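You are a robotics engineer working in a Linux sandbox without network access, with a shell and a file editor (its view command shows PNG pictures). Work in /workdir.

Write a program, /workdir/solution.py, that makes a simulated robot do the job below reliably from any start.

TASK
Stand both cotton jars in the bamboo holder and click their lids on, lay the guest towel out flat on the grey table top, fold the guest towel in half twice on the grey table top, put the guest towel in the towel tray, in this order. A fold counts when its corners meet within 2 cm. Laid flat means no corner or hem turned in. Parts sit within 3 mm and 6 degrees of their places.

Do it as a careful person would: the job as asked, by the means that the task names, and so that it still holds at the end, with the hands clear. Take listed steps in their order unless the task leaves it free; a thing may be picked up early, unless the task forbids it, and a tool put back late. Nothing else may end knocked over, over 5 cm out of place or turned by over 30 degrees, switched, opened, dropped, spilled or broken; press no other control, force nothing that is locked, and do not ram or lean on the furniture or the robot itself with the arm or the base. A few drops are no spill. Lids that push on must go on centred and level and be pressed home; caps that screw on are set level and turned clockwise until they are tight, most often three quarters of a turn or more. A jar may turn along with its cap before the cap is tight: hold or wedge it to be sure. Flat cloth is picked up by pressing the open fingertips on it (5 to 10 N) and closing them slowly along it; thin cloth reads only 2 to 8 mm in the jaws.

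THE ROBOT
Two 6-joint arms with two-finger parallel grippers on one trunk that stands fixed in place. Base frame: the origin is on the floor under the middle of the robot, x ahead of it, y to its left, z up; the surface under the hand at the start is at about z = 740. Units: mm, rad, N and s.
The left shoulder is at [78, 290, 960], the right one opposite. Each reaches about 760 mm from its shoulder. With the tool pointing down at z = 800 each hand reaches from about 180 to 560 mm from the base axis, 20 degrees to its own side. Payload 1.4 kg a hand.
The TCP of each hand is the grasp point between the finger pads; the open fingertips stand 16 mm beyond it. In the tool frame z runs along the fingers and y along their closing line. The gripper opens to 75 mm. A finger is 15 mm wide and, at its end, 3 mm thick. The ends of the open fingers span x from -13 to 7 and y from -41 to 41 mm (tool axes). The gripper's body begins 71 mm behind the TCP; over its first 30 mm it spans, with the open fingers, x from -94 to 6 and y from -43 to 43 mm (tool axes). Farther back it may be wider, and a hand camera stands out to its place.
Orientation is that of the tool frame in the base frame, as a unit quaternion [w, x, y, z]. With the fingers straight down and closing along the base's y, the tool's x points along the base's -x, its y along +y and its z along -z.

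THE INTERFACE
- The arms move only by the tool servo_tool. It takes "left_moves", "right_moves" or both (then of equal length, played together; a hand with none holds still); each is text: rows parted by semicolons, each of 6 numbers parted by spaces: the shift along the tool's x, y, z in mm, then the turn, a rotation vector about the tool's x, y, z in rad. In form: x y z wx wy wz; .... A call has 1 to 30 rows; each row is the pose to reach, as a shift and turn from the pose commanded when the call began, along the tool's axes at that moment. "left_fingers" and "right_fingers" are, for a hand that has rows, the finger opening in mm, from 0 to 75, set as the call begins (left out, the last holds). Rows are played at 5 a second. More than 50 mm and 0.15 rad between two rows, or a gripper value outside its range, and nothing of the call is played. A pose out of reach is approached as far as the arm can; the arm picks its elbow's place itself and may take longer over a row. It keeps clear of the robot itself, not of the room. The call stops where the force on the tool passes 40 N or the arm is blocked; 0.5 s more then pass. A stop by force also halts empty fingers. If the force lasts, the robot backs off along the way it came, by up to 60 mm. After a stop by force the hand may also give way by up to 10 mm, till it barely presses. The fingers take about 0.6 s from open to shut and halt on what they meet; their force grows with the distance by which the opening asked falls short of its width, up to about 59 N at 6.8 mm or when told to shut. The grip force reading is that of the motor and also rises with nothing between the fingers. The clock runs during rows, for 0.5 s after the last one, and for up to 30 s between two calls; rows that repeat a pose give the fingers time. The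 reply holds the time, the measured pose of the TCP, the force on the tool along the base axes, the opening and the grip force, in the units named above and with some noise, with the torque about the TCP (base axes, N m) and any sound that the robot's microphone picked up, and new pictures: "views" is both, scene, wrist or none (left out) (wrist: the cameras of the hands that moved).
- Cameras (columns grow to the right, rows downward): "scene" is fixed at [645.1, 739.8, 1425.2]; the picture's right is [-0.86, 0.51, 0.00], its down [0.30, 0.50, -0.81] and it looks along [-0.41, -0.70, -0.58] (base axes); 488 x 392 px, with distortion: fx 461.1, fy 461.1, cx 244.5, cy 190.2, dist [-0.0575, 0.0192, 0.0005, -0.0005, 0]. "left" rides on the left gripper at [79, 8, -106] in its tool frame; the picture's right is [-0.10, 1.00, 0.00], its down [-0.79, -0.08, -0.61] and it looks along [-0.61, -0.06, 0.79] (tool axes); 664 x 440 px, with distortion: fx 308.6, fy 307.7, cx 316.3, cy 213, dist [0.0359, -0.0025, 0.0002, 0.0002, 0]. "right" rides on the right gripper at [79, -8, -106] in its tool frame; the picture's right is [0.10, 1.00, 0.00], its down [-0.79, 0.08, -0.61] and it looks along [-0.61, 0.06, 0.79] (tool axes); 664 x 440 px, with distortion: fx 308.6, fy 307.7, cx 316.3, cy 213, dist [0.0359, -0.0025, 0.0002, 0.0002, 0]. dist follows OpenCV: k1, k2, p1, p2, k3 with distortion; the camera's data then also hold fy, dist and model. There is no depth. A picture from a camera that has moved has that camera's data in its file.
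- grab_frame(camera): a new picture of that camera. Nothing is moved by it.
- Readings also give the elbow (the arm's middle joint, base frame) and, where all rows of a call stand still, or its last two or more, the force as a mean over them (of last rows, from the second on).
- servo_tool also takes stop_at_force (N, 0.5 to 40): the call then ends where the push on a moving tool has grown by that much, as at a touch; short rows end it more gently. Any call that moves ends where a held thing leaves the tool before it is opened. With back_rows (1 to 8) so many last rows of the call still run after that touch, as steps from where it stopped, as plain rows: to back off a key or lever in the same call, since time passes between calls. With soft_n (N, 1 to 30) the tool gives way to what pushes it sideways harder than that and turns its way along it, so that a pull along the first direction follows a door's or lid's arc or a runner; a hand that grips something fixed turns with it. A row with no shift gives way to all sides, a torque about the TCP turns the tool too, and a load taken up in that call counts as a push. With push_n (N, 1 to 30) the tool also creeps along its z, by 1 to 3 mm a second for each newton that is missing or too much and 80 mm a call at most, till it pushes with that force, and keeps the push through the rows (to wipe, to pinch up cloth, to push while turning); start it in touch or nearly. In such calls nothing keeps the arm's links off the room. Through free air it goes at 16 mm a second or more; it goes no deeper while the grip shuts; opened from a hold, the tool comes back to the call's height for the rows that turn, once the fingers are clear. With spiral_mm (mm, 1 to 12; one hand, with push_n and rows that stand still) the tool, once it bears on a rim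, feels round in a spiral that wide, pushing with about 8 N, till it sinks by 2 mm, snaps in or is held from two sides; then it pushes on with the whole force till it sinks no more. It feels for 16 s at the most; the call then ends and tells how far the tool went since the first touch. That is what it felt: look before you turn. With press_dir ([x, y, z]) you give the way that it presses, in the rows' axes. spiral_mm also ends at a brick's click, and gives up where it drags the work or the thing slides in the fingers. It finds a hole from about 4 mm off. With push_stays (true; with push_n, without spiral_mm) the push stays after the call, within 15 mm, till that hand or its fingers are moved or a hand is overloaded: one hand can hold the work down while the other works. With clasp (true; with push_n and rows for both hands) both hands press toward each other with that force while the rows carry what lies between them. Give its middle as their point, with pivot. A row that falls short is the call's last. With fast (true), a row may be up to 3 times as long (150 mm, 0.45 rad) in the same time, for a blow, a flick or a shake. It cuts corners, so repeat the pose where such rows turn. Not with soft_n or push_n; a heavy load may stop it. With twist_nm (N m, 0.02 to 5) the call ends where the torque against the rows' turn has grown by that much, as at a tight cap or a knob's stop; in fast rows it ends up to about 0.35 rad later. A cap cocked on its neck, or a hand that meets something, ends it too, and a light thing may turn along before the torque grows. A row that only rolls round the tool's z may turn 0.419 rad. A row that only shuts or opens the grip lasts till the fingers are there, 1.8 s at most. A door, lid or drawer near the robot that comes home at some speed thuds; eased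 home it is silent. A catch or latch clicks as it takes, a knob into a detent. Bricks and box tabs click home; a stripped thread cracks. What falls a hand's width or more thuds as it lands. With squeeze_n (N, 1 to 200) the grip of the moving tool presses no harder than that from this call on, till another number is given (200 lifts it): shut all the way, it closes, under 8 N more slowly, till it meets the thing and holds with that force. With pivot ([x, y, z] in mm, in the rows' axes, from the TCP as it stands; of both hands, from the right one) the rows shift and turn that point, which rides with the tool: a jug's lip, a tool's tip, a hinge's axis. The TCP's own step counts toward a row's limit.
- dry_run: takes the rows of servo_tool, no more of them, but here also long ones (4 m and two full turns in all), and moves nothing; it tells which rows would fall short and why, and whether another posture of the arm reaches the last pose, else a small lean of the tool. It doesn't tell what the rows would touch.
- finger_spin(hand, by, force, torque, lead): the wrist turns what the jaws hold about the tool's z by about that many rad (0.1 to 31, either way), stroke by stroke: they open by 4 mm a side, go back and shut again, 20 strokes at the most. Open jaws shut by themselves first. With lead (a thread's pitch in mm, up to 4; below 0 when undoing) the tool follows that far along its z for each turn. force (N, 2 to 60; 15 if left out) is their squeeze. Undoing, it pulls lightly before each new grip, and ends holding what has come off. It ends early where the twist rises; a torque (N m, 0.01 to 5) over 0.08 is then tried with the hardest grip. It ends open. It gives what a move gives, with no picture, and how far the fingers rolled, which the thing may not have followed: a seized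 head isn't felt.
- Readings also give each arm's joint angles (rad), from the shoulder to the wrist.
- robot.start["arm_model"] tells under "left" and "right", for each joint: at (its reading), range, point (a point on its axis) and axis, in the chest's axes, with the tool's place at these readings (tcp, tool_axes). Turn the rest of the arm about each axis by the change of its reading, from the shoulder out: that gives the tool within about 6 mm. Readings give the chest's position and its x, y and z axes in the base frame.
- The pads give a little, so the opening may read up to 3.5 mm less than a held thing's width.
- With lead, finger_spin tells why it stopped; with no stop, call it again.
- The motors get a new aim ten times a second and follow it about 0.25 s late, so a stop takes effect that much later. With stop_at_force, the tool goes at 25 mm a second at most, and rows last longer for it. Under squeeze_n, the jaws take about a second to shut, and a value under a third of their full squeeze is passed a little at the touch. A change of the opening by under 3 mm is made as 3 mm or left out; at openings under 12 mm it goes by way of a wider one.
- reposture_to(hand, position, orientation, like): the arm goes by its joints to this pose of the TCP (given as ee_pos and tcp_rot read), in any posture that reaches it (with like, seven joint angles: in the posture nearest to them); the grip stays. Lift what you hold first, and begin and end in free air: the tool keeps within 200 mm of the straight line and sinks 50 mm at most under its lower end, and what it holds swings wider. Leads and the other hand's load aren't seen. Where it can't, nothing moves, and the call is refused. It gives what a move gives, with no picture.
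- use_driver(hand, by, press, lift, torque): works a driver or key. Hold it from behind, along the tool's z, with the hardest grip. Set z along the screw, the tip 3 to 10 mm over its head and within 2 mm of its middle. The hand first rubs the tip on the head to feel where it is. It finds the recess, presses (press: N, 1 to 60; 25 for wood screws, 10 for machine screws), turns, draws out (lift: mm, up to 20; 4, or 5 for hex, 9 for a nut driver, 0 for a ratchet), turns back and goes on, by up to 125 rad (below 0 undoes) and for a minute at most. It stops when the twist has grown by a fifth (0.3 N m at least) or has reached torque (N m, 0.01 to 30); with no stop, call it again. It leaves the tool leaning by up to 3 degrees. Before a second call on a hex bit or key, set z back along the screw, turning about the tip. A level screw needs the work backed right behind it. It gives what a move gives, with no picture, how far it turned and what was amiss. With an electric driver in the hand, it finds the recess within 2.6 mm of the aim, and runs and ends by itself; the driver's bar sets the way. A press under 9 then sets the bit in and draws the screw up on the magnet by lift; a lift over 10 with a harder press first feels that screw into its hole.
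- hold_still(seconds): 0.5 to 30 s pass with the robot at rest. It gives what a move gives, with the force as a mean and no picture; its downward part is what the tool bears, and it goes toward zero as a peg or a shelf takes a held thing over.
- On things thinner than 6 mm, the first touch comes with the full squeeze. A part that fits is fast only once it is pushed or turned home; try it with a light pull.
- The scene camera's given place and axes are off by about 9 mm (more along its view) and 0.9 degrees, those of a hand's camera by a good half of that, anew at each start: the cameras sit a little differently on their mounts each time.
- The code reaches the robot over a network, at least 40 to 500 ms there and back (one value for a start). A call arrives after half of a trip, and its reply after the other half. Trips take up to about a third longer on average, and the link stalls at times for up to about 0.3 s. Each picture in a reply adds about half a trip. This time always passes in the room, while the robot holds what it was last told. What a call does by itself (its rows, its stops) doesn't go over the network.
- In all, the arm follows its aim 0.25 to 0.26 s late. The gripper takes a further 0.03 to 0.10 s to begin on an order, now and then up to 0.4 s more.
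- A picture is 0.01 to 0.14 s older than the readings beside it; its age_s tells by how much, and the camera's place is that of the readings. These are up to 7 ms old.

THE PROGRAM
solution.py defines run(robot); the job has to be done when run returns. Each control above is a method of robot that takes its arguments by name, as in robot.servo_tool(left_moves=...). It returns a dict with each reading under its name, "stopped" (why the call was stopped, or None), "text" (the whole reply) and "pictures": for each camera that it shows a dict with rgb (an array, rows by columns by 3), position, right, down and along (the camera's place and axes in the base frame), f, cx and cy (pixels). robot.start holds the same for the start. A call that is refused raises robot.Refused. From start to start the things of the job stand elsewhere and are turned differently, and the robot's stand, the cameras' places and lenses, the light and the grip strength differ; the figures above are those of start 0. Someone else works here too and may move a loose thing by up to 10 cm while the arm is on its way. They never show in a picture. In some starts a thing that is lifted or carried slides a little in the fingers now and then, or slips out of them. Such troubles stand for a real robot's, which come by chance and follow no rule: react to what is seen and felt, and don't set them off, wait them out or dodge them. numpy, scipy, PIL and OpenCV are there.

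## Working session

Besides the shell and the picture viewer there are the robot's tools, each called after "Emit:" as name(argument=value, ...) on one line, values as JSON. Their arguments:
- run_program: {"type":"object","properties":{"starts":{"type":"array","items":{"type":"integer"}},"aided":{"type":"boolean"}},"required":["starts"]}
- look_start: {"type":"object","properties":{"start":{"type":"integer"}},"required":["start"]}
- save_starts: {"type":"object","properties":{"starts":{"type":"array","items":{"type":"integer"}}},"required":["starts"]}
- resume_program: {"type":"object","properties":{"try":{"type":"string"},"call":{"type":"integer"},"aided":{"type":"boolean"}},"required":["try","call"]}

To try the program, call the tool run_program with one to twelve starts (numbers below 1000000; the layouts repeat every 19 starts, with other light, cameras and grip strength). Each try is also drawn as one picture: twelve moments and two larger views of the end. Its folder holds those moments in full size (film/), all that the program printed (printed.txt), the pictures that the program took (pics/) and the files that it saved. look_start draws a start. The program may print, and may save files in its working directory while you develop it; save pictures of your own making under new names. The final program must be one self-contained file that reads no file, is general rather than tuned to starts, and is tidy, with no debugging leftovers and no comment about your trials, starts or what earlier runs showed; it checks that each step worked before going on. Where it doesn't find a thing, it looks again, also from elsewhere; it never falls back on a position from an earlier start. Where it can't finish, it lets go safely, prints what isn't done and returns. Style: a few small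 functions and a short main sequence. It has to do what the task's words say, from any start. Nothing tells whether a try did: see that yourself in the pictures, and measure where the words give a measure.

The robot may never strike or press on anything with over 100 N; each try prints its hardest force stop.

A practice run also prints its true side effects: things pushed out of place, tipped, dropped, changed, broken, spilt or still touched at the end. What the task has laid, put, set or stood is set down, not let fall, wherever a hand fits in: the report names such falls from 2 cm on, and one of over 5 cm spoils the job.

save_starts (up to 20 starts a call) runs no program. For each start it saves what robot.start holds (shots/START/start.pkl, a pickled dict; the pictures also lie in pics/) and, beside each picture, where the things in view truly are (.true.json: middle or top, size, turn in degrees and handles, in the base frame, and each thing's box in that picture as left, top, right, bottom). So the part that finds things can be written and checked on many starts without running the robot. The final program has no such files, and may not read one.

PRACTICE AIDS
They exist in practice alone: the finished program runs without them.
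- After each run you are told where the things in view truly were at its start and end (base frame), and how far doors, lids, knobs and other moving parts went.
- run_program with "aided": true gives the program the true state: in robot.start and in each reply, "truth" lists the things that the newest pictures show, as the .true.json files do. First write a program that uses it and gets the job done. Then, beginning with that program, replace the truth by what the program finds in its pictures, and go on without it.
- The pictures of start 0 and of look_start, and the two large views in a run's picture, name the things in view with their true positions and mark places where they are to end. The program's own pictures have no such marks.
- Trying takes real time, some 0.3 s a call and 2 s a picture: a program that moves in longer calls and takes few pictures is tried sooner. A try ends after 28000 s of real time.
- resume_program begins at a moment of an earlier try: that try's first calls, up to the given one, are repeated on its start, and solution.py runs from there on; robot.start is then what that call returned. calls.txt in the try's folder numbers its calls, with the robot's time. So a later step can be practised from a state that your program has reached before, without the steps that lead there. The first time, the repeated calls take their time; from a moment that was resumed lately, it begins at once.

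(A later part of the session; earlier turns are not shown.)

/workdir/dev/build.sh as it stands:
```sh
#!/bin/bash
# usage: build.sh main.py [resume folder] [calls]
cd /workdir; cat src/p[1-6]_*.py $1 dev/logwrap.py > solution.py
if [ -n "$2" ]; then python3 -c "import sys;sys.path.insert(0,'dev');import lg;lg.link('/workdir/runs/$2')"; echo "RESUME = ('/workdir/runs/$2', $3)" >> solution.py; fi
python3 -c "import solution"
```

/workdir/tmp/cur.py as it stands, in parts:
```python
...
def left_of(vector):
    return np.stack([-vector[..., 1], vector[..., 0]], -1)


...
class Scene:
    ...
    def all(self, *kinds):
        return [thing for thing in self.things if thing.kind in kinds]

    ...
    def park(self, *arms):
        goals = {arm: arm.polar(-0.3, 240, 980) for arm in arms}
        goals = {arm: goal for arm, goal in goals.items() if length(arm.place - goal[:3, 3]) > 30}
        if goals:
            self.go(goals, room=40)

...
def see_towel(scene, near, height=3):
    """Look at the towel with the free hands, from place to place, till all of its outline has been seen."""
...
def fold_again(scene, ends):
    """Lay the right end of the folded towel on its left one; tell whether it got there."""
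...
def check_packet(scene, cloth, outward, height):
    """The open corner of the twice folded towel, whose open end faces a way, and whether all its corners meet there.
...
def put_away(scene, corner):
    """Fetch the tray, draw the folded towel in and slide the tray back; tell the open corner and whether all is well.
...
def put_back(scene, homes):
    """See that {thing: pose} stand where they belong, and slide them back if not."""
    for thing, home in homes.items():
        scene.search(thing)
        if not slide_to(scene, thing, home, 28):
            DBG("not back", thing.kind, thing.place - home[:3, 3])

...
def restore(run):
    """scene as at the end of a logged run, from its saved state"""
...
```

```bash
cd /workdir; cat dev/e46.py; cat src/p4_scene.py
```

```text
def Q(tag, arm, axes, origin=None):
    """own corners: u out of the open end, v out of the hems, from the bottom layer's"""
    T = true_towel()[0][ORDER]; f = fingertips(arm.pose)
    P = np.c_[-(T - T[0])[:, :2] @ axes.T, T[:, 2] - TABLE]
    DBG('%-6s op %.1f tips %s' % (tag, arm.opening, np.r_[-axes @ (f - T[0])[:2], f[2] - TABLE].round()), str(P.round().astype(int).tolist()).replace(' ', ''), 'max %.0f' % length(T[:, None, :2] - T[:, :2]).max())
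def fold2(scene, ends, V):
    rig, (_, arm, grip, goal) = scene.rig, plan_second_fold(scene, ends)
    axes = np.array([-grip.inward, unit(grip.aside)])
    scene.park(rig.other(arm))
    if not grasp(scene, {arm: grip}): raise Failed('no grip')
    Q('lifted', arm, axes)
    bring(scene, {arm: [at_height(grip.edge + ahead * grip.inward + inn * axes[1], TABLE + height) for ahead, inn, height in V['up']]}, {arm: grip}, step=18)
    for stage in V['stages']:
        Q('stage', arm, axes)
        seen = corner_again(rig.views(arm)[0], goal, axes, 11)
        goal = goal if seen is None else seen
        bring(scene, {arm: [at_height(goal + inn * axes[1] - short * grip.inward, TABLE + height) for short, inn, height in stage]}, {arm: grip}, step=15)
    Q('over', arm, axes)
    rig.stay([arm], 3, fingers=28)
    Q('open', arm, axes)
    rig.move({arm: [shifted(arm.aim, at_height(0.4 * up * grip.inward, up)) for up in (15, 35, 70)]}, step=10)
    Q('off', arm, axes)
    return arm, axes, goal
def drag(scene, corner):
    rig = scene.rig
    _, arm, grip, way = plan_drag(scene, closed_end(corner))
    scene.park(rig.other(arm))
    axes = corner.axes
    if not grasp(scene, {arm: grip}): raise Failed('no grip')
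    Q('bitten', arm, axes)
    y0 = heading(arm.pose[:2, 1])
    for k in (0, 1, 3, 4, 5, 7, 10, 13):
        rig.move({arm: way[drag.k:k + 1]}, step=12); drag.k = k + 1
        T = true_towel()[0][ORDER]
        a = heading(T[0] - fingertips(arm.pose)) - np.arcsin(70 / length((T[0] - fingertips(arm.pose))[:2]))* SIGN
        Q('way%d' % k, arm, np.array([-toward(a), -SIGN * left_of(toward(a))]))
        if k in (1, 4, 10): snap('way%d' % k, arm)
    slip_out(scene, arm, way[-1])
    cloth = see_towel(scene, scene.one('tray').place[:2], 18)
    outward = unit(scene.one('tray').place - fingertips(way[-1]))[:2]
    corner = open_corner(cloth.box(outward), outward - left_of(outward))
    Q('end', arm, corner.axes); neat(cloth, outward, PACKET)
    DBG(" tips middle", carry(inverse(scene.one('tray').pose), at_height(cloth.box(outward).mean(0), 0))[:2], "turn", np.degrees(np.arcsin(corner.axes[0] @ scene.one('tray').pose[:2, 0])))
drag.k = 0; SIGN = -1
def run(robot):
    global ORDER, SECOND, PIVOT, SINK, RISE, OVER
    V = variant([dict(inset=55, bite=25), dict(inset=45, bite=22, spine=(35, 13, [56, 43, 31, 22, 0], 0.66, 8, 14)), dict(inset=70, bite=25, rise=[(128, 60, 0.66), (70, 135, 0.3)])])
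    n, b = V['inset'], V['bite']
    V = dict(V, up=[(25, 0, 100), (40, 0, 230)], stages=[[(192, n, 190), (132, n - 4, 140)], [(77, n - 6, 85)], [(36, n - 4, 50), (b - 23, n - 3, 24)]])
    SECOND = SECOND._replace(inset=n); BITES[2] = (b, 6.1, [b + 18, b + 6, b - 5, 0], 0.4, 7, 11)
    PIVOT, SINK, OVER = 75, [(90, 118, 0.5), (122, 66, 0.66), (138, 28, 0.66)], 0.3
    BITES[4] = V.get('spine', BITES[4]); RISE = V.get('rise', RISE)
    rig, scene = restore('090_start80'); away = AWAY
    strip = np.array([[477.0, 66.0], [468.0, -363.0], [321.0, 69.0], [312.0, -359.0]])
    T = true_towel()[0]; left = np.argsort(-T[:, 1])[:2]; a = left[T[left, 2].argmin()]; ORDER = [a, a ^ 1, 3 - (a ^ 1), 3 - a]
    arm, axes, goal = fold2(scene, strip[:2], V)
    cloth = see_towel(scene, strip.mean(0), 12); neat(cloth, away, PACKET)
    drag(scene, open_corner(cloth.box(away), away + left_of(away)))
AWAY = np.array([1., 0])


# ---------------------------------------------------------------- the things on the table

class Thing:
    """A thing of some kind; its pose has the origin in the middle of its foot. Its seat is its pocket's number."""

    def __init__(self, kind, pose, seat=None):
        self.kind, self.pose, self.seat = kind, pose, seat

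    @property
    def place(self):
        return self.pose[:3, 3]

    @property
    def body(self):
        return carry(self.pose, drum(JAR_RADIUS + 2, (0, KINDS[self.kind].height)))


Sighting = namedtuple("Sighting", "arm joints thing fit")
SIGHTING_NOISE = np.array([0.4, 0.4, 0.4, 0.0015, 0.0015, 0.0015])


def adjust(arms, sightings, rounds=8):
    """Fit the arms' errors and the things' places to all sightings; tell each sighting's misfit."""
    things = list(dict.fromkeys(s.thing for s in sightings))
    postures = {id(s.joints): (s.arm, s.joints, s.arm.load(s.joints)) for s in sightings}
    whiten = np.array([np.linalg.inv(np.linalg.cholesky(np.eye(6) + s.fit.gain * SIGHTING_NOISE**2 @ s.fit.gain.T))
                       for s in sightings])
    count = len(USUAL_ERRORS)
    scale = np.r_[ERROR_SPREAD, 100, 100, 1]
    columns = np.array([np.r_[count * arms.index(s.arm) + np.arange(count),
                              2 * count + 3 * things.index(s.thing) + np.arange(3)] for s in sightings])

    def slide(step):
        return nudge([step[0], step[1], 0, 0, 0, step[2]])

    def misfits(change):
        cameras = {key: inverse(arm.truly(joints, arm.errors + change[:count], load) @ arm.mount)
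                   for key, (arm, joints, load) in postures.items()}
        moved = slide(change[count:])
        twists = [twist_of(inverse(s.fit.seen) @ cameras[id(s.joints)] @ s.thing.pose @ moved) for s in sightings]
        raw = [s.fit.gain @ twist - s.fit.offset for s, twist in zip(sightings, twists)]
        return np.einsum("nij,nj->ni", whiten, raw)

    for _ in range(rounds):
        misfit = misfits(0 * scale)
        slopes = np.stack([(misfits(1e-4 * change) - misfit) / 1e-4 for change in np.diag(scale)], -1)
        weight = 1 / np.hypot(1, length(misfit) / max(4, 2 * np.median(length(misfit))))
        design = np.zeros((len(sightings), 6, 2 * count + 3 * len(things)))
        np.put_along_axis(design, columns[:, None].repeat(6, 1), slopes * weight[:, None, None], 2)
        design = design.reshape(-1, design.shape[2])
        drift = np.r_[np.ravel([(arm.errors - USUAL_ERRORS) / ERROR_SPREAD for arm in arms]), [0] * 3 * len(things)]
        step = -np.linalg.solve(design.T @ design + np.eye(len(drift)),
                                design.T @ (misfit * weight[:, None]).ravel() + drift)
        for arm, change in zip(arms, step[:2 * count].reshape(2, -1)):
            arm.errors = arm.errors + change * ERROR_SPREAD
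        for thing, change in zip(things, step[2 * count:].reshape(-1, 3)):
            thing.pose = thing.pose @ slide(change * scale[count:] * [1, 1, len(KINDS[thing.kind].size) - 1])
    return length(misfits(0 * scale))


def convincing(found, shown=0.6, matched=0.6):
    return found is not None and found.shown >= shown and found.matched >= matched


def first_sightings(views, kind):
    """Sightings of a thing that there is one of, each view on its own, before the arms are fitted."""
    finds = []
    for view in views:
        score, pose = spot([view], kind, view.arm.foot, 800)[0]
        found = fit(view, kind, pose, 10, ROUGHLY) if score > 0.45 else None
        if convincing(found):
            finds.append((view, pose, found))
    if not finds:
        return []
    middle = min((pose for _, pose, _ in finds), key=lambda p: sum(length(p - q)[:2].sum() for _, q, _ in finds))
    thing, sightings = Thing(kind, middle), []
    for view, pose, found in finds:
        if pose[:3, 0] @ middle[:3, 0] < 0:
            found = fit(view, kind, pose @ frame(rotation=about_z(np.pi)), 10, ROUGHLY)
        if found and length(pose[:2, 3] - middle[:2, 3]) < 130 and abs(pose[:3, 0] @ middle[:3, 0]) > 0.9:
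            sightings.append(Sighting(view.arm, view.joints, thing, found))
    return sightings


# Where the hands look from at first: degrees inward, distance, height, degrees of tilt and of spin.
SURVEY = [(-70, 200, 985, -5, 0), (-30, 190, 975, -10, 0), (-15, 330, 1120, 35, 100), (0, 190, 975, -10, 0),
          (10, 330, 990, 5, 0), (15, 300, 920, 10, 35), (25, 330, 1120, 35, -100), (38, 330, 1000, 5, 0),
          (48, 210, 975, -10, 0)]
NEEDED = {"table": 1, "holder": 1, "tray": 1, "lid": 2, "green jar": 1, "white jar": 1}
PLATFORM, PLATFORM_HALF = np.array([50, 0, 828]), np.array([118, 437, 33])
PLATFORM_POINTS = PLATFORM + PLATFORM_HALF * list(itertools.product(np.linspace(-1, 1, 17), np.linspace(-1, 1, 60), (-1, 1)))


def hand_points(opening):
    """Points on the fingers, the gripper's body and the camera, in the tool's frame."""
    finger = np.vstack([FINGER, [[-20, 45, -12], [6, 62, -72], [-45, 55, -72]]]) - [0, (75 - opening) / 2, 0]
    finger = np.vstack([finger, (finger + np.roll(finger, 1, 0)) / 2])
    body = np.array(list(itertools.product((-94, -60, -27, 6), (-43, 0, 43), (-71, -105, -150))))
    camera = np.array(list(itertools.product((40, 65, 93), (-22, 22), (-96, -125))))
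    return np.vstack([finger, finger * [1, -1, 1], body, camera])


class Scene:
    """What is known of the things on the table, and moves that keep clear of them."""

    def __init__(self, rig):
        self.rig, self.things, self.sightings, self.barred = rig, [], [], []

    def all(self, *kinds):
        return [thing for thing in self.things if thing.kind in kinds]

    def one(self, kind):
        return self.all(kind)[0]

    def inside_table(self, places):
        return -outside("table", carry(inverse(self.one("table").pose), np.insert(places[..., :2], 2, 0, -1)))

    def stand_gap(self, points):
        """The least distance of some points from the robot's platform and from the feet of its arms."""
        gaps = [(abs(points - PLATFORM) - PLATFORM_HALF).max(1)]
        gaps += [np.maximum(length((points - arm.foot)[:, :2]) - 66, abs(points[:, 2] - 930) - 80) for arm in self.rig.arms]
        return np.min(gaps)

    def gap(self, points, ignore=()):
        """The least distance of some points from the things and from the robot's stand."""
        gaps = [self.stand_gap(points)]
        for thing in self.things:
            if thing.kind != "table" and thing not in ignore:
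                local = carry(inverse(thing.pose), points)
                gaps.append(np.maximum(outside(thing.kind, local), local[:, 2] - KINDS[thing.kind].height).min())
        return min(gaps)

    def free_for(self, thing, pose):
        """Whether a thing has room at a pose; the back of the table, where stores stand, is left alone."""
        table, points = self.one("table"), footprint(Thing(thing.kind, pose))
        back = table.pose[:3, 1] * np.sign(table.pose[:3, 1] @ table.place)
        return (self.inside_table(points).min() > 0 and ((points - table.place) @ back).max() < 180
                and self.gap(points, [thing]) > 15)

    def with_moved(self, thing, pose):
        """A copy of the scene for planning, with one thing at another pose."""
        scene = copy.copy(self)
        scene.things = [Thing(one.kind, pose) if one is thing else one for one in self.things]
        return scene

    def room(self, arm, pose, opening=None, ignore=()):
        """The least distance of a hand, and of what it holds, from anything.

        The robot keeps its own distance from its stand, and goes by its readings for that.
        """
        points = hand_points(arm.opening if opening is None else opening)
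        as_read = self.stand_gap(carry(arm.built(pose), points)) - 2
        if arm.held:
            points = np.vstack([points, carry(arm.held.pose, drum(JAR_RADIUS, (0, 20))[::4])])
        points = carry(pose, points)
        return min(as_read, self.gap(points, ignore), points[:, 2].min() - TABLE)

    def way(self, arm, goal, room=12):
        """The lowest way to a pose that has room, or else the one with most room: up, across and down."""
        start, best = arm.aim, (-np.inf, None)
        room = min(room, max(12, min(self.room(arm, start), self.room(arm, goal)) - 5))
        for level in np.arange(min(start[2, 3], goal[2, 3]), max(start[2, 3], goal[2, 3], 980) + 12, 12):
            across = [raised(start, level)] + arm.swing(raised(start, level), raised(goal, level))
            halves = [between(a, b, 0.5) for a, b in zip(across, across[1:])]
            least = min(min(self.room(arm, pose), 1000 * arm.slack(pose)) for pose in across[1:-1] + halves)
            if least >= room:
                return across + [goal]
            best = max(best, (least, across), key=by_first)
        return best[1] + [goal]

    def go(self, goals, room=12, **options):
        return self.rig.move({arm: self.way(arm, goal, room) for arm, goal in goals.items()}, **options)

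    def look(self, goals, room=40, **options):
        self.go(goals, room, rest=1, **options)
        return self.rig.views(*goals)

    def park(self, *arms):
        goals = {arm: arm.polar(-0.3, 240, 980) for arm in arms}
        goals = {arm: goal for arm, goal in goals.items() if length(arm.place - goal[:3, 3]) > 30}
        if goals:
            self.go(goals, room=40)

    def viewpoint(self, arm, place, distance, swerve=0.0):
        """The steepest pose from which a hand's camera sees a place well clear of the fingers."""
        ahead = arm.mount[:3, 3] + distance * np.array([-0.29, 0, 0.957])
        for tilt, closer in itertools.product(np.radians(np.arange(-15, 55, 5)), (1, 0.87)):
            rotation = aimed(arm.bearing(place) + swerve, tilt)
            pose = frame(place - rotation @ (ahead * [1, 1, closer]), rotation)
            if arm.slack(pose) > 0.06 and self.room(arm, pose, 75) > 25 and pose[2, 3] > TABLE + 125:
                return pose
        return None

    def view_of(self, arm, place, distance, swerve=0.0):
        """A list with one hand's view of a place, the other being parked; it is empty if that is out of reach."""
        pose = self.viewpoint(arm, place, distance, swerve)
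        if pose is None:
            return []
        self.park(self.rig.other(arm))
        return self.look({arm: pose})

    def bare(self, view, thing):
        """A view without what may hide a thing: jars and lids, or the robot's platform."""
        if thing.kind == "holder":
            change = thing.pose @ inverse(self.one("holder").pose)
            return view.without([one.body if one.seat is None else carry(change, one.body) for one in self.all(*LOOSE)])
        return view if thing.kind == "table" else view.without([PLATFORM_POINTS])

    def sight(self, views, reach):
        """Fit each thing in each view, from where it is thought to be."""
        sightings = []
        for view, thing in itertools.product(views, [thing for thing in self.all(*NEEDED) if thing.seat is None]):
            found = fit(self.bare(view, thing), thing.kind, thing.pose, reach, ROUGHLY)
            if convincing(found, 0.45 if len(KINDS[thing.kind].size) == 1 else 0.05, 0.5):
                sightings.append(Sighting(view.arm, view.joints, thing, found))
        return sightings

    def discover(self, views, kind):
        """Add the things of a kind that are still missing and that the views bear out."""
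        for score, pose in spot(views, kind, (350, 0), 720, count=5):
            thing = Thing(kind, pose)
            if len(self.all(kind)) == NEEDED[kind] or score < (0.2 if kind == "table" else 0.4):
                break
            if kind == "table":
                self.things.append(thing)
            elif self.inside_table(thing.place) > 0 and self.gap(thing.place[None], self.all("towel")) > 10:
                for view in views:
                    found = fit(self.bare(view, thing), kind, pose, 24 if kind == "tray" else 6, ROUGHLY)
                    if convincing(found, 0.35):
                        self.things.append(Thing(kind, upright(view.camera @ found.seen, TABLE)) if kind == "tray" else thing)
                        break

    def missing(self):
        return [kind for kind, count in NEEDED.items() if len(self.all(kind)) < count]

    def learn(self, views, reach):
        """Look for what is missing, and fit arms and things to the views anew."""
        for kind in self.missing():
            self.discover(views, kind)
        self.sightings = self.sight(views, reach)
        adjust(self.rig.arms, self.sightings, 5)

    def least_seen(self, views):
        """The place on the table, within an arm's reach, of which the views show least."""
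        grid = Grid((350, 0), 720, 20)
        seen = np.max([view.from_above(view.clear, grid, TABLE + 50)[1] for view in views], 0)
        near = np.min([length(grid.places - arm.foot[:2]) for arm in self.rig.arms], 0) < 700
        open_top = (self.inside_table(grid.places) > 20) & (abs(grid.places - PLATFORM[:2]) > PLATFORM_HALF[:2] + 20).any(-1)
        lack = cv2.blur(near * open_top * np.maximum(0, 0.6 - seen), (7, 7))
        return at_height(grid.places[np.unravel_index(lack.argmax(), lack.shape)], TABLE + 30)

    def survey(self):
        """Look round and find the things; each arm sees holder and tray if it can, which ties the two together."""
        arms, views = self.rig.arms, []
        for posts in zip(SURVEY[::-1], SURVEY):
            views += self.look({arm: arm.polar(np.radians(p[0]), p[1], p[2], *np.radians(p[3:]))
                                for arm, p in zip(arms, posts)})
        for arm in arms:
            pictures = [view.picture for view in views if view.arm is arm]
            arm.white = table_white(pictures)
            fit_mount(arm, pictures)
        seen = self.calibrate(views)
        for arm, thing in itertools.product(arms, self.all("holder", "tray")):
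            if seen.count((arm, thing.kind)) < 2:
                views += self.view_of(arm, thing.place, 400)
        self.calibrate(views)
        for _ in range(6):
            if self.missing():
                place = self.least_seen(views)
                views += self.view_of(min(arms, key=lambda arm: arm.distance(place)), place, 380)
                self.learn(views, 5)
        if self.missing():
            raise Failed("found no " + " and no ".join(self.missing()))

    def calibrate(self, views):
        """Fit arms and things to some views, from coarse to fine; tell which arm has seen which landmark well."""
        arms, self.things = self.rig.arms, []
        for arm in arms:
            arm.errors = USUAL_ERRORS.copy()
        rough = first_sightings(views, "holder") + first_sightings(views, "tray")
        if rough:
            adjust(arms, rough)
        self.discover(views, "table")
        if not self.things:
            raise Failed("found no table")
        for reach in (20, 12):
            adjust(arms, rough + self.sight(views, reach), 5)
        for reach in (8, 4):
            self.learn(views, reach)
        grid = Grid((350, 0), 500, 10)
        heap = cv2.blur(evidence(views, "teal", grid, TABLE + 15), (17, 17)) - length(grid.places) / 2000
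        self.things.append(Thing("towel", frame(at_height(grid.places.reshape(-1, 2)[heap.argmax()], TABLE))))
        return [(sighting.arm, sighting.thing.kind) for sighting in rough]

    def moved(self, thing, pose):
        """Note a thing's new pose, with what stands on it; the sightings made so far keep the old ones."""
        change = pose @ inverse(thing.pose)
        riders = [other for other in self.things if other.place[2] > thing.place[2] + 1
                  and outside(thing.kind, carry(inverse(thing.pose), other.place)) < 0]
        for one in [thing] + riders:
            before = copy.copy(one)
            self.sightings = [s._replace(thing=before) if s.thing is one else s for s in self.sightings]
            one.pose = change @ one.pose

    def footings(self, view, thing):
        """The poses that look like a thing's own from a view: a loose one may have dropped onto the holder or a jar."""
        if thing.kind not in LOOSE or thing.seat is not None:
            return [thing.pose]
        holder, ray = self.one("holder"), thing.place + UP * KINDS[thing.kind].height / 2 - view.camera[:3, 3]
        sunk = POCKET_FLOOR + (JAR_HEIGHT - LID_PLUG) * (thing.kind == "lid")
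        poses = [shifted(thing.pose, ray * (TABLE + z - thing.place[2]) / ray[2]) for z in (0, HOLDER_TOP, sunk)]
        on_top, in_seat = (carry(inverse(holder.pose), pose[:3, 3]) for pose in poses[1:])
        borne = [True, outside("holder", on_top) < 8, length(abs(in_seat[:2]) - [POCKET_SPACING, 0]) < 10]
        return list(itertools.compress(poses, borne))

    def swings(self, holder):
        """The poses that the holder may have swung to about one of its pockets, as when it is drawn by a jar."""
        return [holder.pose @ frame([x, 0, 0], about_z(angle)) @ frame([-x, 0, 0])
                for x in (-POCKET_SPACING, POCKET_SPACING) for angle in np.arange(-1.2, 1.25, 0.1)]

    def measure(self, view, thing, shown=0.2, guesses=None):
        """A thing's pose as one view shows it, if it is about where it was, or at one of some poses."""
        best = (0, None)
        for guess in guesses or self.footings(view, thing):
            found = fit(self.bare(view, Thing(thing.kind, guess)), thing.kind, guess, 8)
            if convincing(found, shown, {"white jar": 0.38, "green jar": 0.45}.get(thing.kind, 0.6)):
                pose = upright(view.camera @ found.seen, guess[2, 3])
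                best = max(best, (found.matched, frame(pose[:3, 3]) if thing.kind in LOOSE else pose), key=by_first)
        return best[1]

    def refind(self, view, thing, near=None):
        """Measure a thing anew, also if someone has moved it; tell how far off it was (None: not found)."""
        before = thing.place
        pose = self.measure(view, thing)
        if pose is None and thing.kind == "holder":
            pose = self.measure(view, thing, 0.3, self.swings(thing))
        if pose is None:
            others = [other.place for other in self.all(thing.kind) if other is not thing]
            for score, guess in spot([view], thing.kind, before if near is None else near, 150, before[2], count=2):
                if pose is None and score > 0.3 and all(length(guess[:2, 3] - p[:2]) > 25 for p in others):
                    if guess[:3, 0] @ thing.pose[:3, 0] < 0:
                        guess = guess @ frame(rotation=about_z(np.pi))
                    pose = self.measure(view, Thing(thing.kind, guess, thing.seat), 0.4)
        if pose is None:
            return None
        if length(twist_of(inverse(thing.pose) @ pose) * [1, 1, 1, 0, 0, 80 * (thing.kind == "holder")]) > 4:
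            self.moved(thing, pose)
        self.sightings += self.sight([view], 5)
        adjust(self.rig.arms, self.sightings, 2)
        pose = self.measure(view, thing)
        thing.pose = thing.pose if pose is None else pose
        return length(thing.place - before)

    def search(self, thing, also=()):
        """Look for a thing from above, where it was and at other places, from one side after the other."""
        for swerve, place in itertools.product((0, 0.7, -0.7), [thing.place, *also]):
            place = at_height(place, thing.place[2] + KINDS[thing.kind].height / 2)
            arms = sorted(self.rig.arms, key=lambda arm: (arm.held is not None, arm.distance(place)))
            for view in self.view_of(arms[0], place, 360, swerve) or self.view_of(arms[1], place, 360, swerve):
                if self.refind(view, thing, place) is not None:
                    return view
        raise Failed("the %s is not to be found" % thing.kind)
```

```bash
cd /workdir; cat src/p5_jars.py
```

```text
# ---------------------------------------------------------------- jars and lids

SQUEEZE = 40
EASY_REACH = 655
LONG_SLIDE = 12
TILTS = np.radians([0, 10, -10, 20, -20, 30, -30, 38, -40, 45, 50, 55, 60])
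# For picking up and for letting go: the jaws' opening; and the width that they then hold.
Jaws = namedtuple("Jaws", "taking leaving width")
JAWS = {"lid": Jaws(46, 34, 16), "green jar": Jaws(75, 66, 49), "white jar": Jaws(75, 66, 49)}
Plan = namedtuple("Plan", "cost thing arm tilt take_yaw put_yaw", defaults=[None] * 5)
IN_HAND = np.array([2.0, 2.0, 3.0, 0.015, 0.015, 0.3])


class Lost(Failed):
    """A thing is not where it was thought to be; the arguments are the thing and other places to try."""


def hand_on(kind, place, yaw, tilt):
    """The tool's pose when it holds a jar by its wall, or a lid by its knob, that stands at a place."""
    rotation = aimed(yaw, tilt)
    if kind == "lid":
        height, pad = LID_TOP + 1.5 + 7 * np.cos(tilt) + 6 * abs(np.sin(tilt)), [0, 0, 9]
    else:
        height, pad = 40 + 8 * abs(np.sin(tilt)), [-3, 0, 3]
    return frame(place + UP * height - rotation @ pad, rotation)


def backed(pose, distance):
    return pose @ frame([0, 0, -distance])


def best_yaw(scene, arm, thing, place, tilt, opening):
    """The cost and heading of the best way to hold a thing at a place with some tilt."""
    best = (np.inf, 0.0)
    touching = [t for t in scene.things if t is thing or t.kind == "towel" or length(t.place[:2] - place[:2]) < 10]
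    free = copy.copy(arm)
    free.held = None
    for swerve in sorted(np.radians(np.arange(-90, 91, 15)), key=abs):
        yaw = arm.bearing(place) + swerve
        pose = hand_on(thing.kind, place, yaw, tilt)
        slack = min(arm.slack(p) for p in (pose, backed(pose, 85), shifted(pose, 40 * UP)))
        barred = any(length(twist_of(inverse(pose) @ other) * np.repeat([1, 100], 3)) < 30 for other in scene.barred)
        if slack < 0.03 or abs(swerve) > best[0] or barred:
            continue
        room = min(scene.room(free, backed(pose, back), opening, touching) for back in (0, 45, 95))
        if room > 3:
            best = min(best, (abs(swerve) + 0.15 * max(0, 14 - room) + 6 * max(0, 0.25 - slack), yaw))
    return best


def plan_carry(scene, thing, source, target):
    """The easiest way to carry a thing from one place to another in one grip; endless cost if none."""
    jaws, best = JAWS[thing.kind], Plan(np.inf)
    for arm, tilt in itertools.product(scene.rig.arms, TILTS):
        lean = 2 * abs(tilt) + 10 * max(0, tilt - 0.8) * (thing.kind == "lid")
        if lean < best.cost and max(arm.distance(source), arm.distance(target)) < 740:
            put_cost, put_yaw = best_yaw(scene, arm, thing, target, tilt, jaws.leaving)
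            if put_cost < best.cost:
                take_cost, take_yaw = best_yaw(scene, arm, thing, source, tilt, jaws.taking)
                best = min(best, Plan(lean + take_cost + put_cost, thing, arm, tilt, take_yaw, put_yaw), key=by_first)
    return best


def free_places(scene, near, count):
    """Places on the table, within easy reach and with room round them, the nearest first."""
    places = [at_height(p, TABLE) for p in Grid(near, 420, 60).places.reshape(-1, 2)]
    places = [p for p in places if 260 < min(arm.distance(p) for arm in scene.rig.arms) < 560
              and scene.inside_table(p) > 60 and min(scene.gap(p[None]), p[0] - 190) > 65]
    return sorted(places, key=lambda p: length(p[:2] - near[:2]))[:count]


def plan_relay(scene, thing, target):
    """A free place from which a thing is easily brought to its target: the cost in all, and the plan to get there."""
    best = (np.inf, None, None)
    for place in free_places(scene, (thing.place + target) / 2, 20):
        onward = plan_carry(scene, thing, place, target).cost
        if onward < best[0]:
            plan = plan_carry(scene, thing, thing.place, place)
            best = min(best, (onward + plan.cost, place, plan), key=by_first)
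    return best


def holding(arm):
    return -5 < arm.opening - JAWS[arm.held.kind].width < 3


def take(scene, plan):
    """Close in on a thing, looking at it twice on the way, and grip it."""
    rig, arm, thing, jaws = scene.rig, plan.arm, plan.thing, JAWS[plan.thing.kind]
    scene.park(rig.other(arm))

    def grip(back):
        return backed(hand_on(thing.kind, thing.place, plan.take_yaw, plan.tilt), back)

    def still_there(view, reach):
        """One that is cocked on the holder is matched only from above, and is taken where it was seen then."""
        off = scene.refind(view, thing)
        DBG("take", thing.kind, off, thing.place)
        return thing.place[2] > TABLE + 1 if off is None else off < reach

    if not still_there(scene.look({arm: grip(95)}, fingers=75)[0], 15):
        raise Lost(thing)
    rig.move({arm: [grip(50)]}, step=20, fingers=max(60, jaws.taking))
    if still_there(rig.views(arm)[0], 10):
        rig.move({arm: [grip(back) for back in (30, 20, 12, 8, 4, 2, 0)]}, 10, fingers=jaws.taking)
    if length(arm.place - grip(0)[:3, 3]) > 8:
        scene.barred += [grip(0)] * rig.stopped
        rig.move({arm: [backed(arm.pose, 45)]})
        raise Lost(thing)
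    DBG("at grip", twist_of(inverse(grip(0)) @ arm.pose)[:3])
    arm.held = Thing(thing.kind, inverse(arm.pose) @ thing.pose)
    arm.held.pose[1, 3] = 0
    rig.stay([arm], 6, fingers=0, squeeze_n=SQUEEZE)
    scene.moved(thing, thing.pose)
    scene.things.remove(thing)


def let_go(scene, arm, thing, place):
    """Open the fingers, rise clear and draw back; the thing is thought to stand at a place then."""
    scene.rig.stay([arm], 4, fingers=JAWS[thing.kind].leaving)
    arm.held, thing.pose = None, frame(place)
    scene.things.append(thing)
    scene.rig.move({arm: [shifted(backed(arm.pose, back), up * UP) for back, up in ((0, 5), (0, 10), (5, 12), (80, 12))]}, 20)


def check_grip(scene, plan):
    """If the thing has left the fingers, it is somewhere on the way here."""
    if not holding(plan.arm):
        DBG("DROPPED", plan.arm.opening, NEWS())
        here, source = plan.arm.place, plan.thing.place
        let_go(scene, plan.arm, plan.thing, at_height(here, TABLE))
        raise Lost(plan.thing, source, (here + source) / 2)


def see_held(view):
    """Measure how far the held thing has slid in the fingers; a jar's outline tells only of a long slide."""
    arm, held = view.arm, view.arm.held
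    slides = [(0, 0, 0), (5, 0, 0), (10, 0, 0)]
    if held.kind != "lid":
        slides = itertools.product(range(0, 45, 7), (0, 10), (0, 0.2, -0.2))
    best = (0.4, held.pose)
    for down, aside, swing in slides:
        guess = nudge([aside, 0, 0, 0, swing, 0]) @ held.pose @ frame(-down * UP)
        found = fit(view, held.kind, arm.pose @ guess, 8, IN_HAND)
        if convincing(found, 0.25, 0):
            pose = arm.mount @ found.seen
            best = max(best, (found.matched + 0.1 * (length(pose[:3, 3] - held.place) < 10), pose), key=by_first)
    slid = length(best[1][:3, 3] - held.place) + 20 * length(best[1][:3, 2] - held.pose[:3, 2])
    DBG("held", held.kind, (best[1] - held.pose)[:3, 3], 57 * twist_of(inverse(held.pose) @ best[1])[3:], "%.2f" % best[0])
    if held.kind == "lid" or slid > LONG_SLIDE:
        held.pose = best[1]
    return slid


def upright_at(arm, place, yaw):
    """The tool's pose that stands what it holds upright at a place."""
    tool = inverse(arm.held.pose)
    return frame(place, about_z(yaw - heading(tool[:, 1]) + np.pi / 2)) @ tool


def foot(arm):
    return (arm.pose @ arm.held.pose)[:3, 3]


def hover(scene, plan, place):
    """Carry the held thing close to a place; give the view from there, less that thing, and how far it has slid."""
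    arm = plan.arm
    goal = upright_at(arm, place, plan.put_yaw)
    poses = [shifted(backed(goal, back), up * UP) for back, up in ((65, 0), (50, 22), (30, 40), (0, 50))]
    check_grip(scene, plan)
    scene.park(scene.rig.other(arm))
    for _ in range(2):
        stopped = scene.go({arm: next((p for p in poses if scene.room(arm, p) > 10), poses[-1])}, step=23, rest=1)
        check_grip(scene, plan)
        if not stopped:
            break
    view = scene.rig.views(arm)[0]
    slid = see_held(view)
    return view.without([Thing(arm.held.kind, arm.pose @ arm.held.pose).body]), slid


def lower(scene, plan, place, depth):
    """Lower the held thing into a hole of some depth, feeling round if it meets the rim; tell whether it is in."""
    rig, arm = scene.rig, plan.arm
    over = upright_at(arm, place + (depth + 7) * UP, plan.put_yaw)
    low_enough = place[2] + {0: 8, LID_PLUG: 4}.get(depth, 3)
    rig.move({arm: [raised(over, (arm.place[2] + over[2, 3]) / 2), over]}, step=5, stop_at_force=18)
    for force in (14, 22):
        check_grip(scene, plan)
        rig.move({arm: [upright_at(arm, place - (2 if depth else 12) * UP, plan.put_yaw)]}, step=3, stop_at_force=force)
        DBG("down", rig.stopped, foot(arm) - place, arm.force)
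        if foot(arm)[2] < low_enough:
            return True
        if see_held(rig.views(arm)[0]) > LONG_SLIDE:
            return False
        if depth:
            rig.stay([arm], 4, push_n=10, spiral_mm=5, press_dir=(-UP @ arm.pose[:3, :3]).round(4).tolist())
            DBG("spiral", foot(arm) - place, arm.force, NEWS())
    return foot(arm)[2] < low_enough


def click(rig, arm):
    """Press the held lid down, harder the second time, till it is heard to snap home."""
    for force in (25, 32):
        if "snap" not in rig.heard:
            rig.press(arm, force)
            DBG("click", force, foot(arm), arm.force, NEWS())
    return "snap" in rig.heard


def pockets(scene):
    return carry(scene.one("holder").pose, [[x, 0, POCKET_FLOOR] for x in (-POCKET_SPACING, POCKET_SPACING)])


def reach_to(scene, place):
    return min(arm.distance(place) for arm in scene.rig.arms)


def seated(scene, kinds, index):
    return [thing for thing in scene.all(*kinds) if thing.seat == index]


def seat(scene, kind, index):
    """What a jar or lid is to stand on at one of the pockets, where exactly, and how deep it sinks in."""
    if kind != "lid":
        return scene.one("holder"), pockets(scene)[index], HOLDER_TOP - POCKET_FLOOR
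    jar = seated(scene, JARS, index)[0]
    return jar, jar.place + UP * (JAR_HEIGHT - LID_PLUG), LID_PLUG


def bring_home(scene, plan, index):
    """Bring the held thing into its seat, measuring that on the way; tell whether it got there."""
    rig, arm, thing, holder, searched = scene.rig, plan.arm, plan.thing, scene.one("holder"), False
    for _ in range(5):
        support, place, _ = seat(scene, thing.kind, index)
        cost, yaw = best_yaw(scene, arm, thing, place, plan.tilt, JAWS[thing.kind].leaving)
        if cost == np.inf:
            break
        plan, before = plan._replace(put_yaw=yaw), support.pose
        view, slid = hover(scene, plan, place)
        if slid > LONG_SLIDE:
            break
        off = scene.refind(view, support)
        DBG("support", support.kind, off, support.place)
        if not searched and (off is None or off > 10 and support is not holder):
            support.pose, searched = before, True
            scene.search(holder)
        elif off is None or off <= 10:
            rig.heard, searched = "", False
            done = lower(scene, plan, *seat(scene, thing.kind, index)[1:]) and (thing.kind != "lid" or click(rig, arm))
            scene.moved(holder, holder.pose)
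            if done:
                return True
            rig.move({arm: [shifted(arm.pose, 25 * UP)]}, step=10)
    return False


def put_aside(scene, plan, places):
    """Set the held thing down on the table, at the first of some places that the hand gets to."""
    for place in places:
        cost, yaw = best_yaw(scene, plan.arm, plan.thing, place, plan.tilt, JAWS[plan.thing.kind].leaving)
        if cost < np.inf:
            plan = plan._replace(put_yaw=yaw)
            hover(scene, plan, place)
            if not lower(scene, plan, place, 0):
                lower(scene, plan, place, 0)
            return let_go(scene, plan.arm, plan.thing, place)
    raise Failed("there is no place to put the %s down" % plan.thing.kind)


def draw_holder(scene, arm):
    """If a pocket is beyond easy reach, draw the holder nearer by the jar that a hand holds in it."""
    holder, far = scene.one("holder"), max(pockets(scene), key=lambda p: reach_to(scene, p))
    if reach_to(scene, far) <= EASY_REACH + 10:
        return
    outline = carry(holder.pose, np.vstack([ring(36, 0, x) for x in (-50, 0, 50)]))
    pulls = [at_height(-toward(one.bearing(far) + aside) * (one.distance(far) - EASY_REACH) / np.cos(aside), 0)
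             for one in scene.rig.arms for aside in (0, 0.35, -0.35, 0.7, -0.7)]
    pulls = [pull for pull in pulls if arm.slack(shifted(arm.pose, pull)) > 0] or [np.zeros(3)]
    others = scene.all("towel", "holder") + [jar for jar in scene.all(*JARS) if jar.seat is not None]
    pull = max(pulls, key=lambda pull: min(25, scene.gap(outline + pull, others)) - 0.1 * length(pull))
    DBG("pull", pull)
    scene.rig.move({arm: [shifted(arm.pose, pull + 2 * UP)]}, step=6)
    scene.moved(holder, shifted(holder.pose, pull))


def fill_pocket(scene, kinds, empty):
    """Carry the handiest loose jar or lid to an empty seat, or else to a place from which that is easier."""
    index = next((k for k in empty if reach_to(scene, pockets(scene)[k]) < EASY_REACH + 40), empty[-1])
    place = seat(scene, kinds[0], index)[1]
    loose = seated(scene, kinds, None)
    loose = [thing for thing in loose if thing.place[2] > TABLE + 1] or loose
    plan = min((plan_carry(scene, thing, thing.place, place) for thing in loose), key=by_first)
    if plan.cost > 3:
        cost, aside, relay = min((plan_relay(scene, thing, place) for thing in loose), key=by_first)
        if cost < plan.cost:
            DBG("RELAY", relay.thing.kind, relay.arm.name, np.degrees(relay[3:]), aside)
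            take(scene, relay)
            return put_aside(scene, relay, [aside] + free_places(scene, aside, 20))
    if plan.cost == np.inf:
        raise Failed("no hand can bring a %s to the holder" % loose[0].kind)
    DBG("PLAN", plan.thing.kind, plan.arm.name, np.degrees(plan[3:]), plan.cost)
    take(scene, plan)
    home = bring_home(scene, plan, index)
    if home and kinds == JARS:
        draw_holder(scene, plan.arm)
        if index != empty[0]:
            scene.rig.move({plan.arm: [shifted(plan.arm.pose, 30 * UP)]}, step=8)
            index = next((k for k in empty if bring_home(scene, plan, k)), None)
    if not home or index is None:
        return put_aside(scene, plan, free_places(scene, plan.thing.place, 40))
    let_go(scene, plan.arm, plan.thing, seat(scene, plan.thing.kind, index)[1])
    plan.thing.seat = index
    confirm(scene, plan.arm, plan.thing)


def confirm(scene, arm, thing):
    """See that a jar or lid sits in its seat; if not, it counts as loose again."""
    view, holder = scene.rig.views(arm)[0], scene.one("holder")
    DBG("holder", scene.refind(view, holder))
    for again in (False, True):
        if again:
            view = scene.search(holder)
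        pose = scene.measure(view, thing)
        DBG("confirm", pose is not None and pose[:3, 3] - thing.place)
        if pose is not None and length(pose[:3, 3] - thing.place) < 6:
            return
    thing.pose, thing.seat = frame(at_height(thing.place, TABLE)), None
    raise Lost(thing)


def fill_holder(scene, kinds):
    """Give each pocket its jar, or each jar its lid, the farther one first."""
    for _ in range(12):
        empty = [k for k in (0, 1) if not seated(scene, kinds, k)]
        if not empty:
            return
        try:
            fill_pocket(scene, kinds, sorted(empty, key=lambda k: -reach_to(scene, pockets(scene)[k])))
        except Lost as lost:
            DBG("lost")
            scene.search(lost.args[0], lost.args[1:])
    raise Failed("a %s would not go into its place" % kinds[0])
```

```bash
cd /workdir; cat > dev/e48.py <<'EOF'

def run(robot):
    rig, scene = restore('090_start80')
    away = np.array([1., 0])
    homes = {thing: thing.pose for thing in scene.all("tray", "holder")}
    strip = np.array([[477.0, 66.0], [468.0, -363.0], [321.0, 69.0], [312.0, -359.0]])
    fold_again(scene, strip[:2])
    corner, good = check_packet(scene, see_towel(scene, strip.mean(0), 12), left_of(away), 18)
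    print(good)
    print(put_away(scene, corner)[1])
    put_back(scene, homes)
    scene.park(*rig.arms)
EOF
dev/build.sh dev/e48.py
```

```text
(no output)
```

Emit:
resume_program(try="090_start80", call=151, aided=true)

```text
start 80: the program ran to its end; ended at 637 s after 77 calls; force stops 0; side effects: none; picture: runs/100_start80/film.png
truly, at the start (base frame, mm): bamboo holder middle [536.0, 234.0, 750.0], turned 49.0 degrees; cotton bud jar middle [436.0, 80.0, 775.0], turned -23.0 degrees; cotton pad jar middle [416.0, -7.0, 775.0], turned 83.0 degrees; bamboo lid middle [277.0, 77.0, 754.0], turned -22.0 degrees; bamboo lid middle [291.0, 166.0, 754.0], turned 78.0 degrees; guest towel middle [448.0, -186.0, 758.0], its own corners [[393.0, -193.0, 743.0], [462.0, -296.0, 743.0], [579.0, -62.0, 743.0], [335.0, -179.0, 771.0]], 32% lying open; grey table top top [538.0, -200.0, 740.0], turned -90.0 degrees; tray top [388.0, -575.0, 746.0], turned -90.0 degrees; towel tray middle [388.0, -575.0, 752.0], turned -90.0 degrees
truly, at the end (base frame, mm): bamboo holder middle [536.0, 235.0, 750.0], turned 49.0 degrees; cotton bud jar middle [563.0, 267.0, 783.0], turned 3.0 degrees; cotton pad jar middle [507.0, 202.0, 783.0], turned 111.0 degrees; bamboo lid middle [563.0, 267.0, 826.0], turned 35.0 degrees; bamboo lid middle [507.0, 202.0, 826.0], turned 95.0 degrees; guest towel middle [398.0, -577.0, 758.0], its own corners [[504.0, -641.0, 754.0], [495.0, -644.0, 749.0], [489.0, -645.0, 773.0], [503.0, -648.0, 760.0]], 27% lying open; grey table top top [538.0, -200.0, 740.0], turned -90.0 degrees; tray top [391.0, -576.0, 746.0], turned -89.0 degrees; towel tray middle [391.0, -576.0, 752.0], turned -89.0 degrees
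True
True
calls 78 clock 636.6 real 440
```

```bash
cd /workdir; cat runs/100_start80/dbg.txt | cut -c1-260
```

```text
[2] aim right [0.1 2.3] corner [ 468. -363.]
[8] lifted right tilt 9 rest 1 op 4.2 [[474,60,750],[478,50,744],[459,-348,765],[465,-338,782]] 0.49 r[423,-339,767]
[9] stage 4.2 [[473,-35,750],[478,-44,744],[462,-331,975],[466,-309,984]] 0.36 r[424,-322,969]
[10] again right [474.1 -74. ] [-31.1  -3.8]
[11] stage 4.2 [[473,-35,750],[478,-44,744],[470,-184,888],[479,-168,892]] 0.29 r[434,-173,883]
[12] again right [478.5 -43. ] [ 0.2 -0.6]
[13] stage 4.2 [[473,-35,750],[478,-44,744],[472,-128,832],[480,-119,836]] 0.29 r[435,-119,826]
[14] again right [479.1 -43.2] [-1.2  1.4]
[15] over 4.2 [[476,-20,750],[481,-29,743],[473,-45,774],[482,-37,775]] 0.26 r[436,-40,766] lean 0
[19] seen 2 views [[476,-19,748],[481,-28,743],[475,-30,766],[484,-20,754]] 0.27
[19] CORNER [485.4, -16.2] [[0.116, -0.993], [-0.993, -0.116]]
[19] box [[328.0, -35.0], [485.0, -16.0], [353.0, -246.0], [510.0, -228.0]] [212.7 158.5] fill 0.96 REL [[-5,9,8],[0,0,3],[-6,-2,26],[3,8,14]] short 10 13 long 6 8 diag 11 9 open 0.27
[22] APART 12.903488
[25] APART 2.9154758
[28] berth 0.0 325 [ 461.  -462.1]
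[28] slide tray [112.  -66.4  98.9] right 20.0
[37] slid [-4.5  0.7  0.2] 
[39] aim right [9.3 2.6] corner [ 510.  -226.8]
[46] lifted right tilt 13 rest 1 op 8.1 [[474,-18,748],[479,-27,743],[473,-30,766],[482,-20,754]] 0.25 r[419,-204,773]
[46] leans [37, 28, 28, 28, 28, 28, 28, 19, 9, 0, 0, 0] REL [[-5,9,8],[0,0,3],[-6,-3,26],[3,7,14]] short 10 13 long 7 8 diag 12 8 open 0.25
[48] swung 7.5 REL [[-4,9,14],[0,0,9],[2,-5,33],[3,10,20]] short 10 15 long 5 7 diag 15 10 open 0.19
[49] down 7.5 REL [[-5,9,14],[0,0,9],[1,-6,33],[2,9,20]] short 10 15 long 6 7 diag 16 9 open 0.24
[51] slide tray [ 87.9  99.3 -99.2] right 20.0
[60] slid [-2.5 -4.5  2.5] 
[60] TRAY
[65] seen 3 views [[507,-640,754],[498,-643,749],[492,-644,773],[506,-647,760]] 0.27
[65] CORNER [508.7, -651.7] [[-1.0, -0.0], [-0.0, 1.0]]
[65] box [[509.0, -498.0], [509.0, -652.0], [297.0, -498.0], [297.0, -652.0]] [212.  153.6] fill 0.96 REL [[9,3,14],[0,0,9],[-6,-1,33],[8,-4,20]] short 9 14 long 6 7 diag 16 9 open 0.27
[67] APART 15.572412
[70] APART 5.5226803
[70] beyond -31.0 middle [-0.8 -8. ] turn 0.2
```

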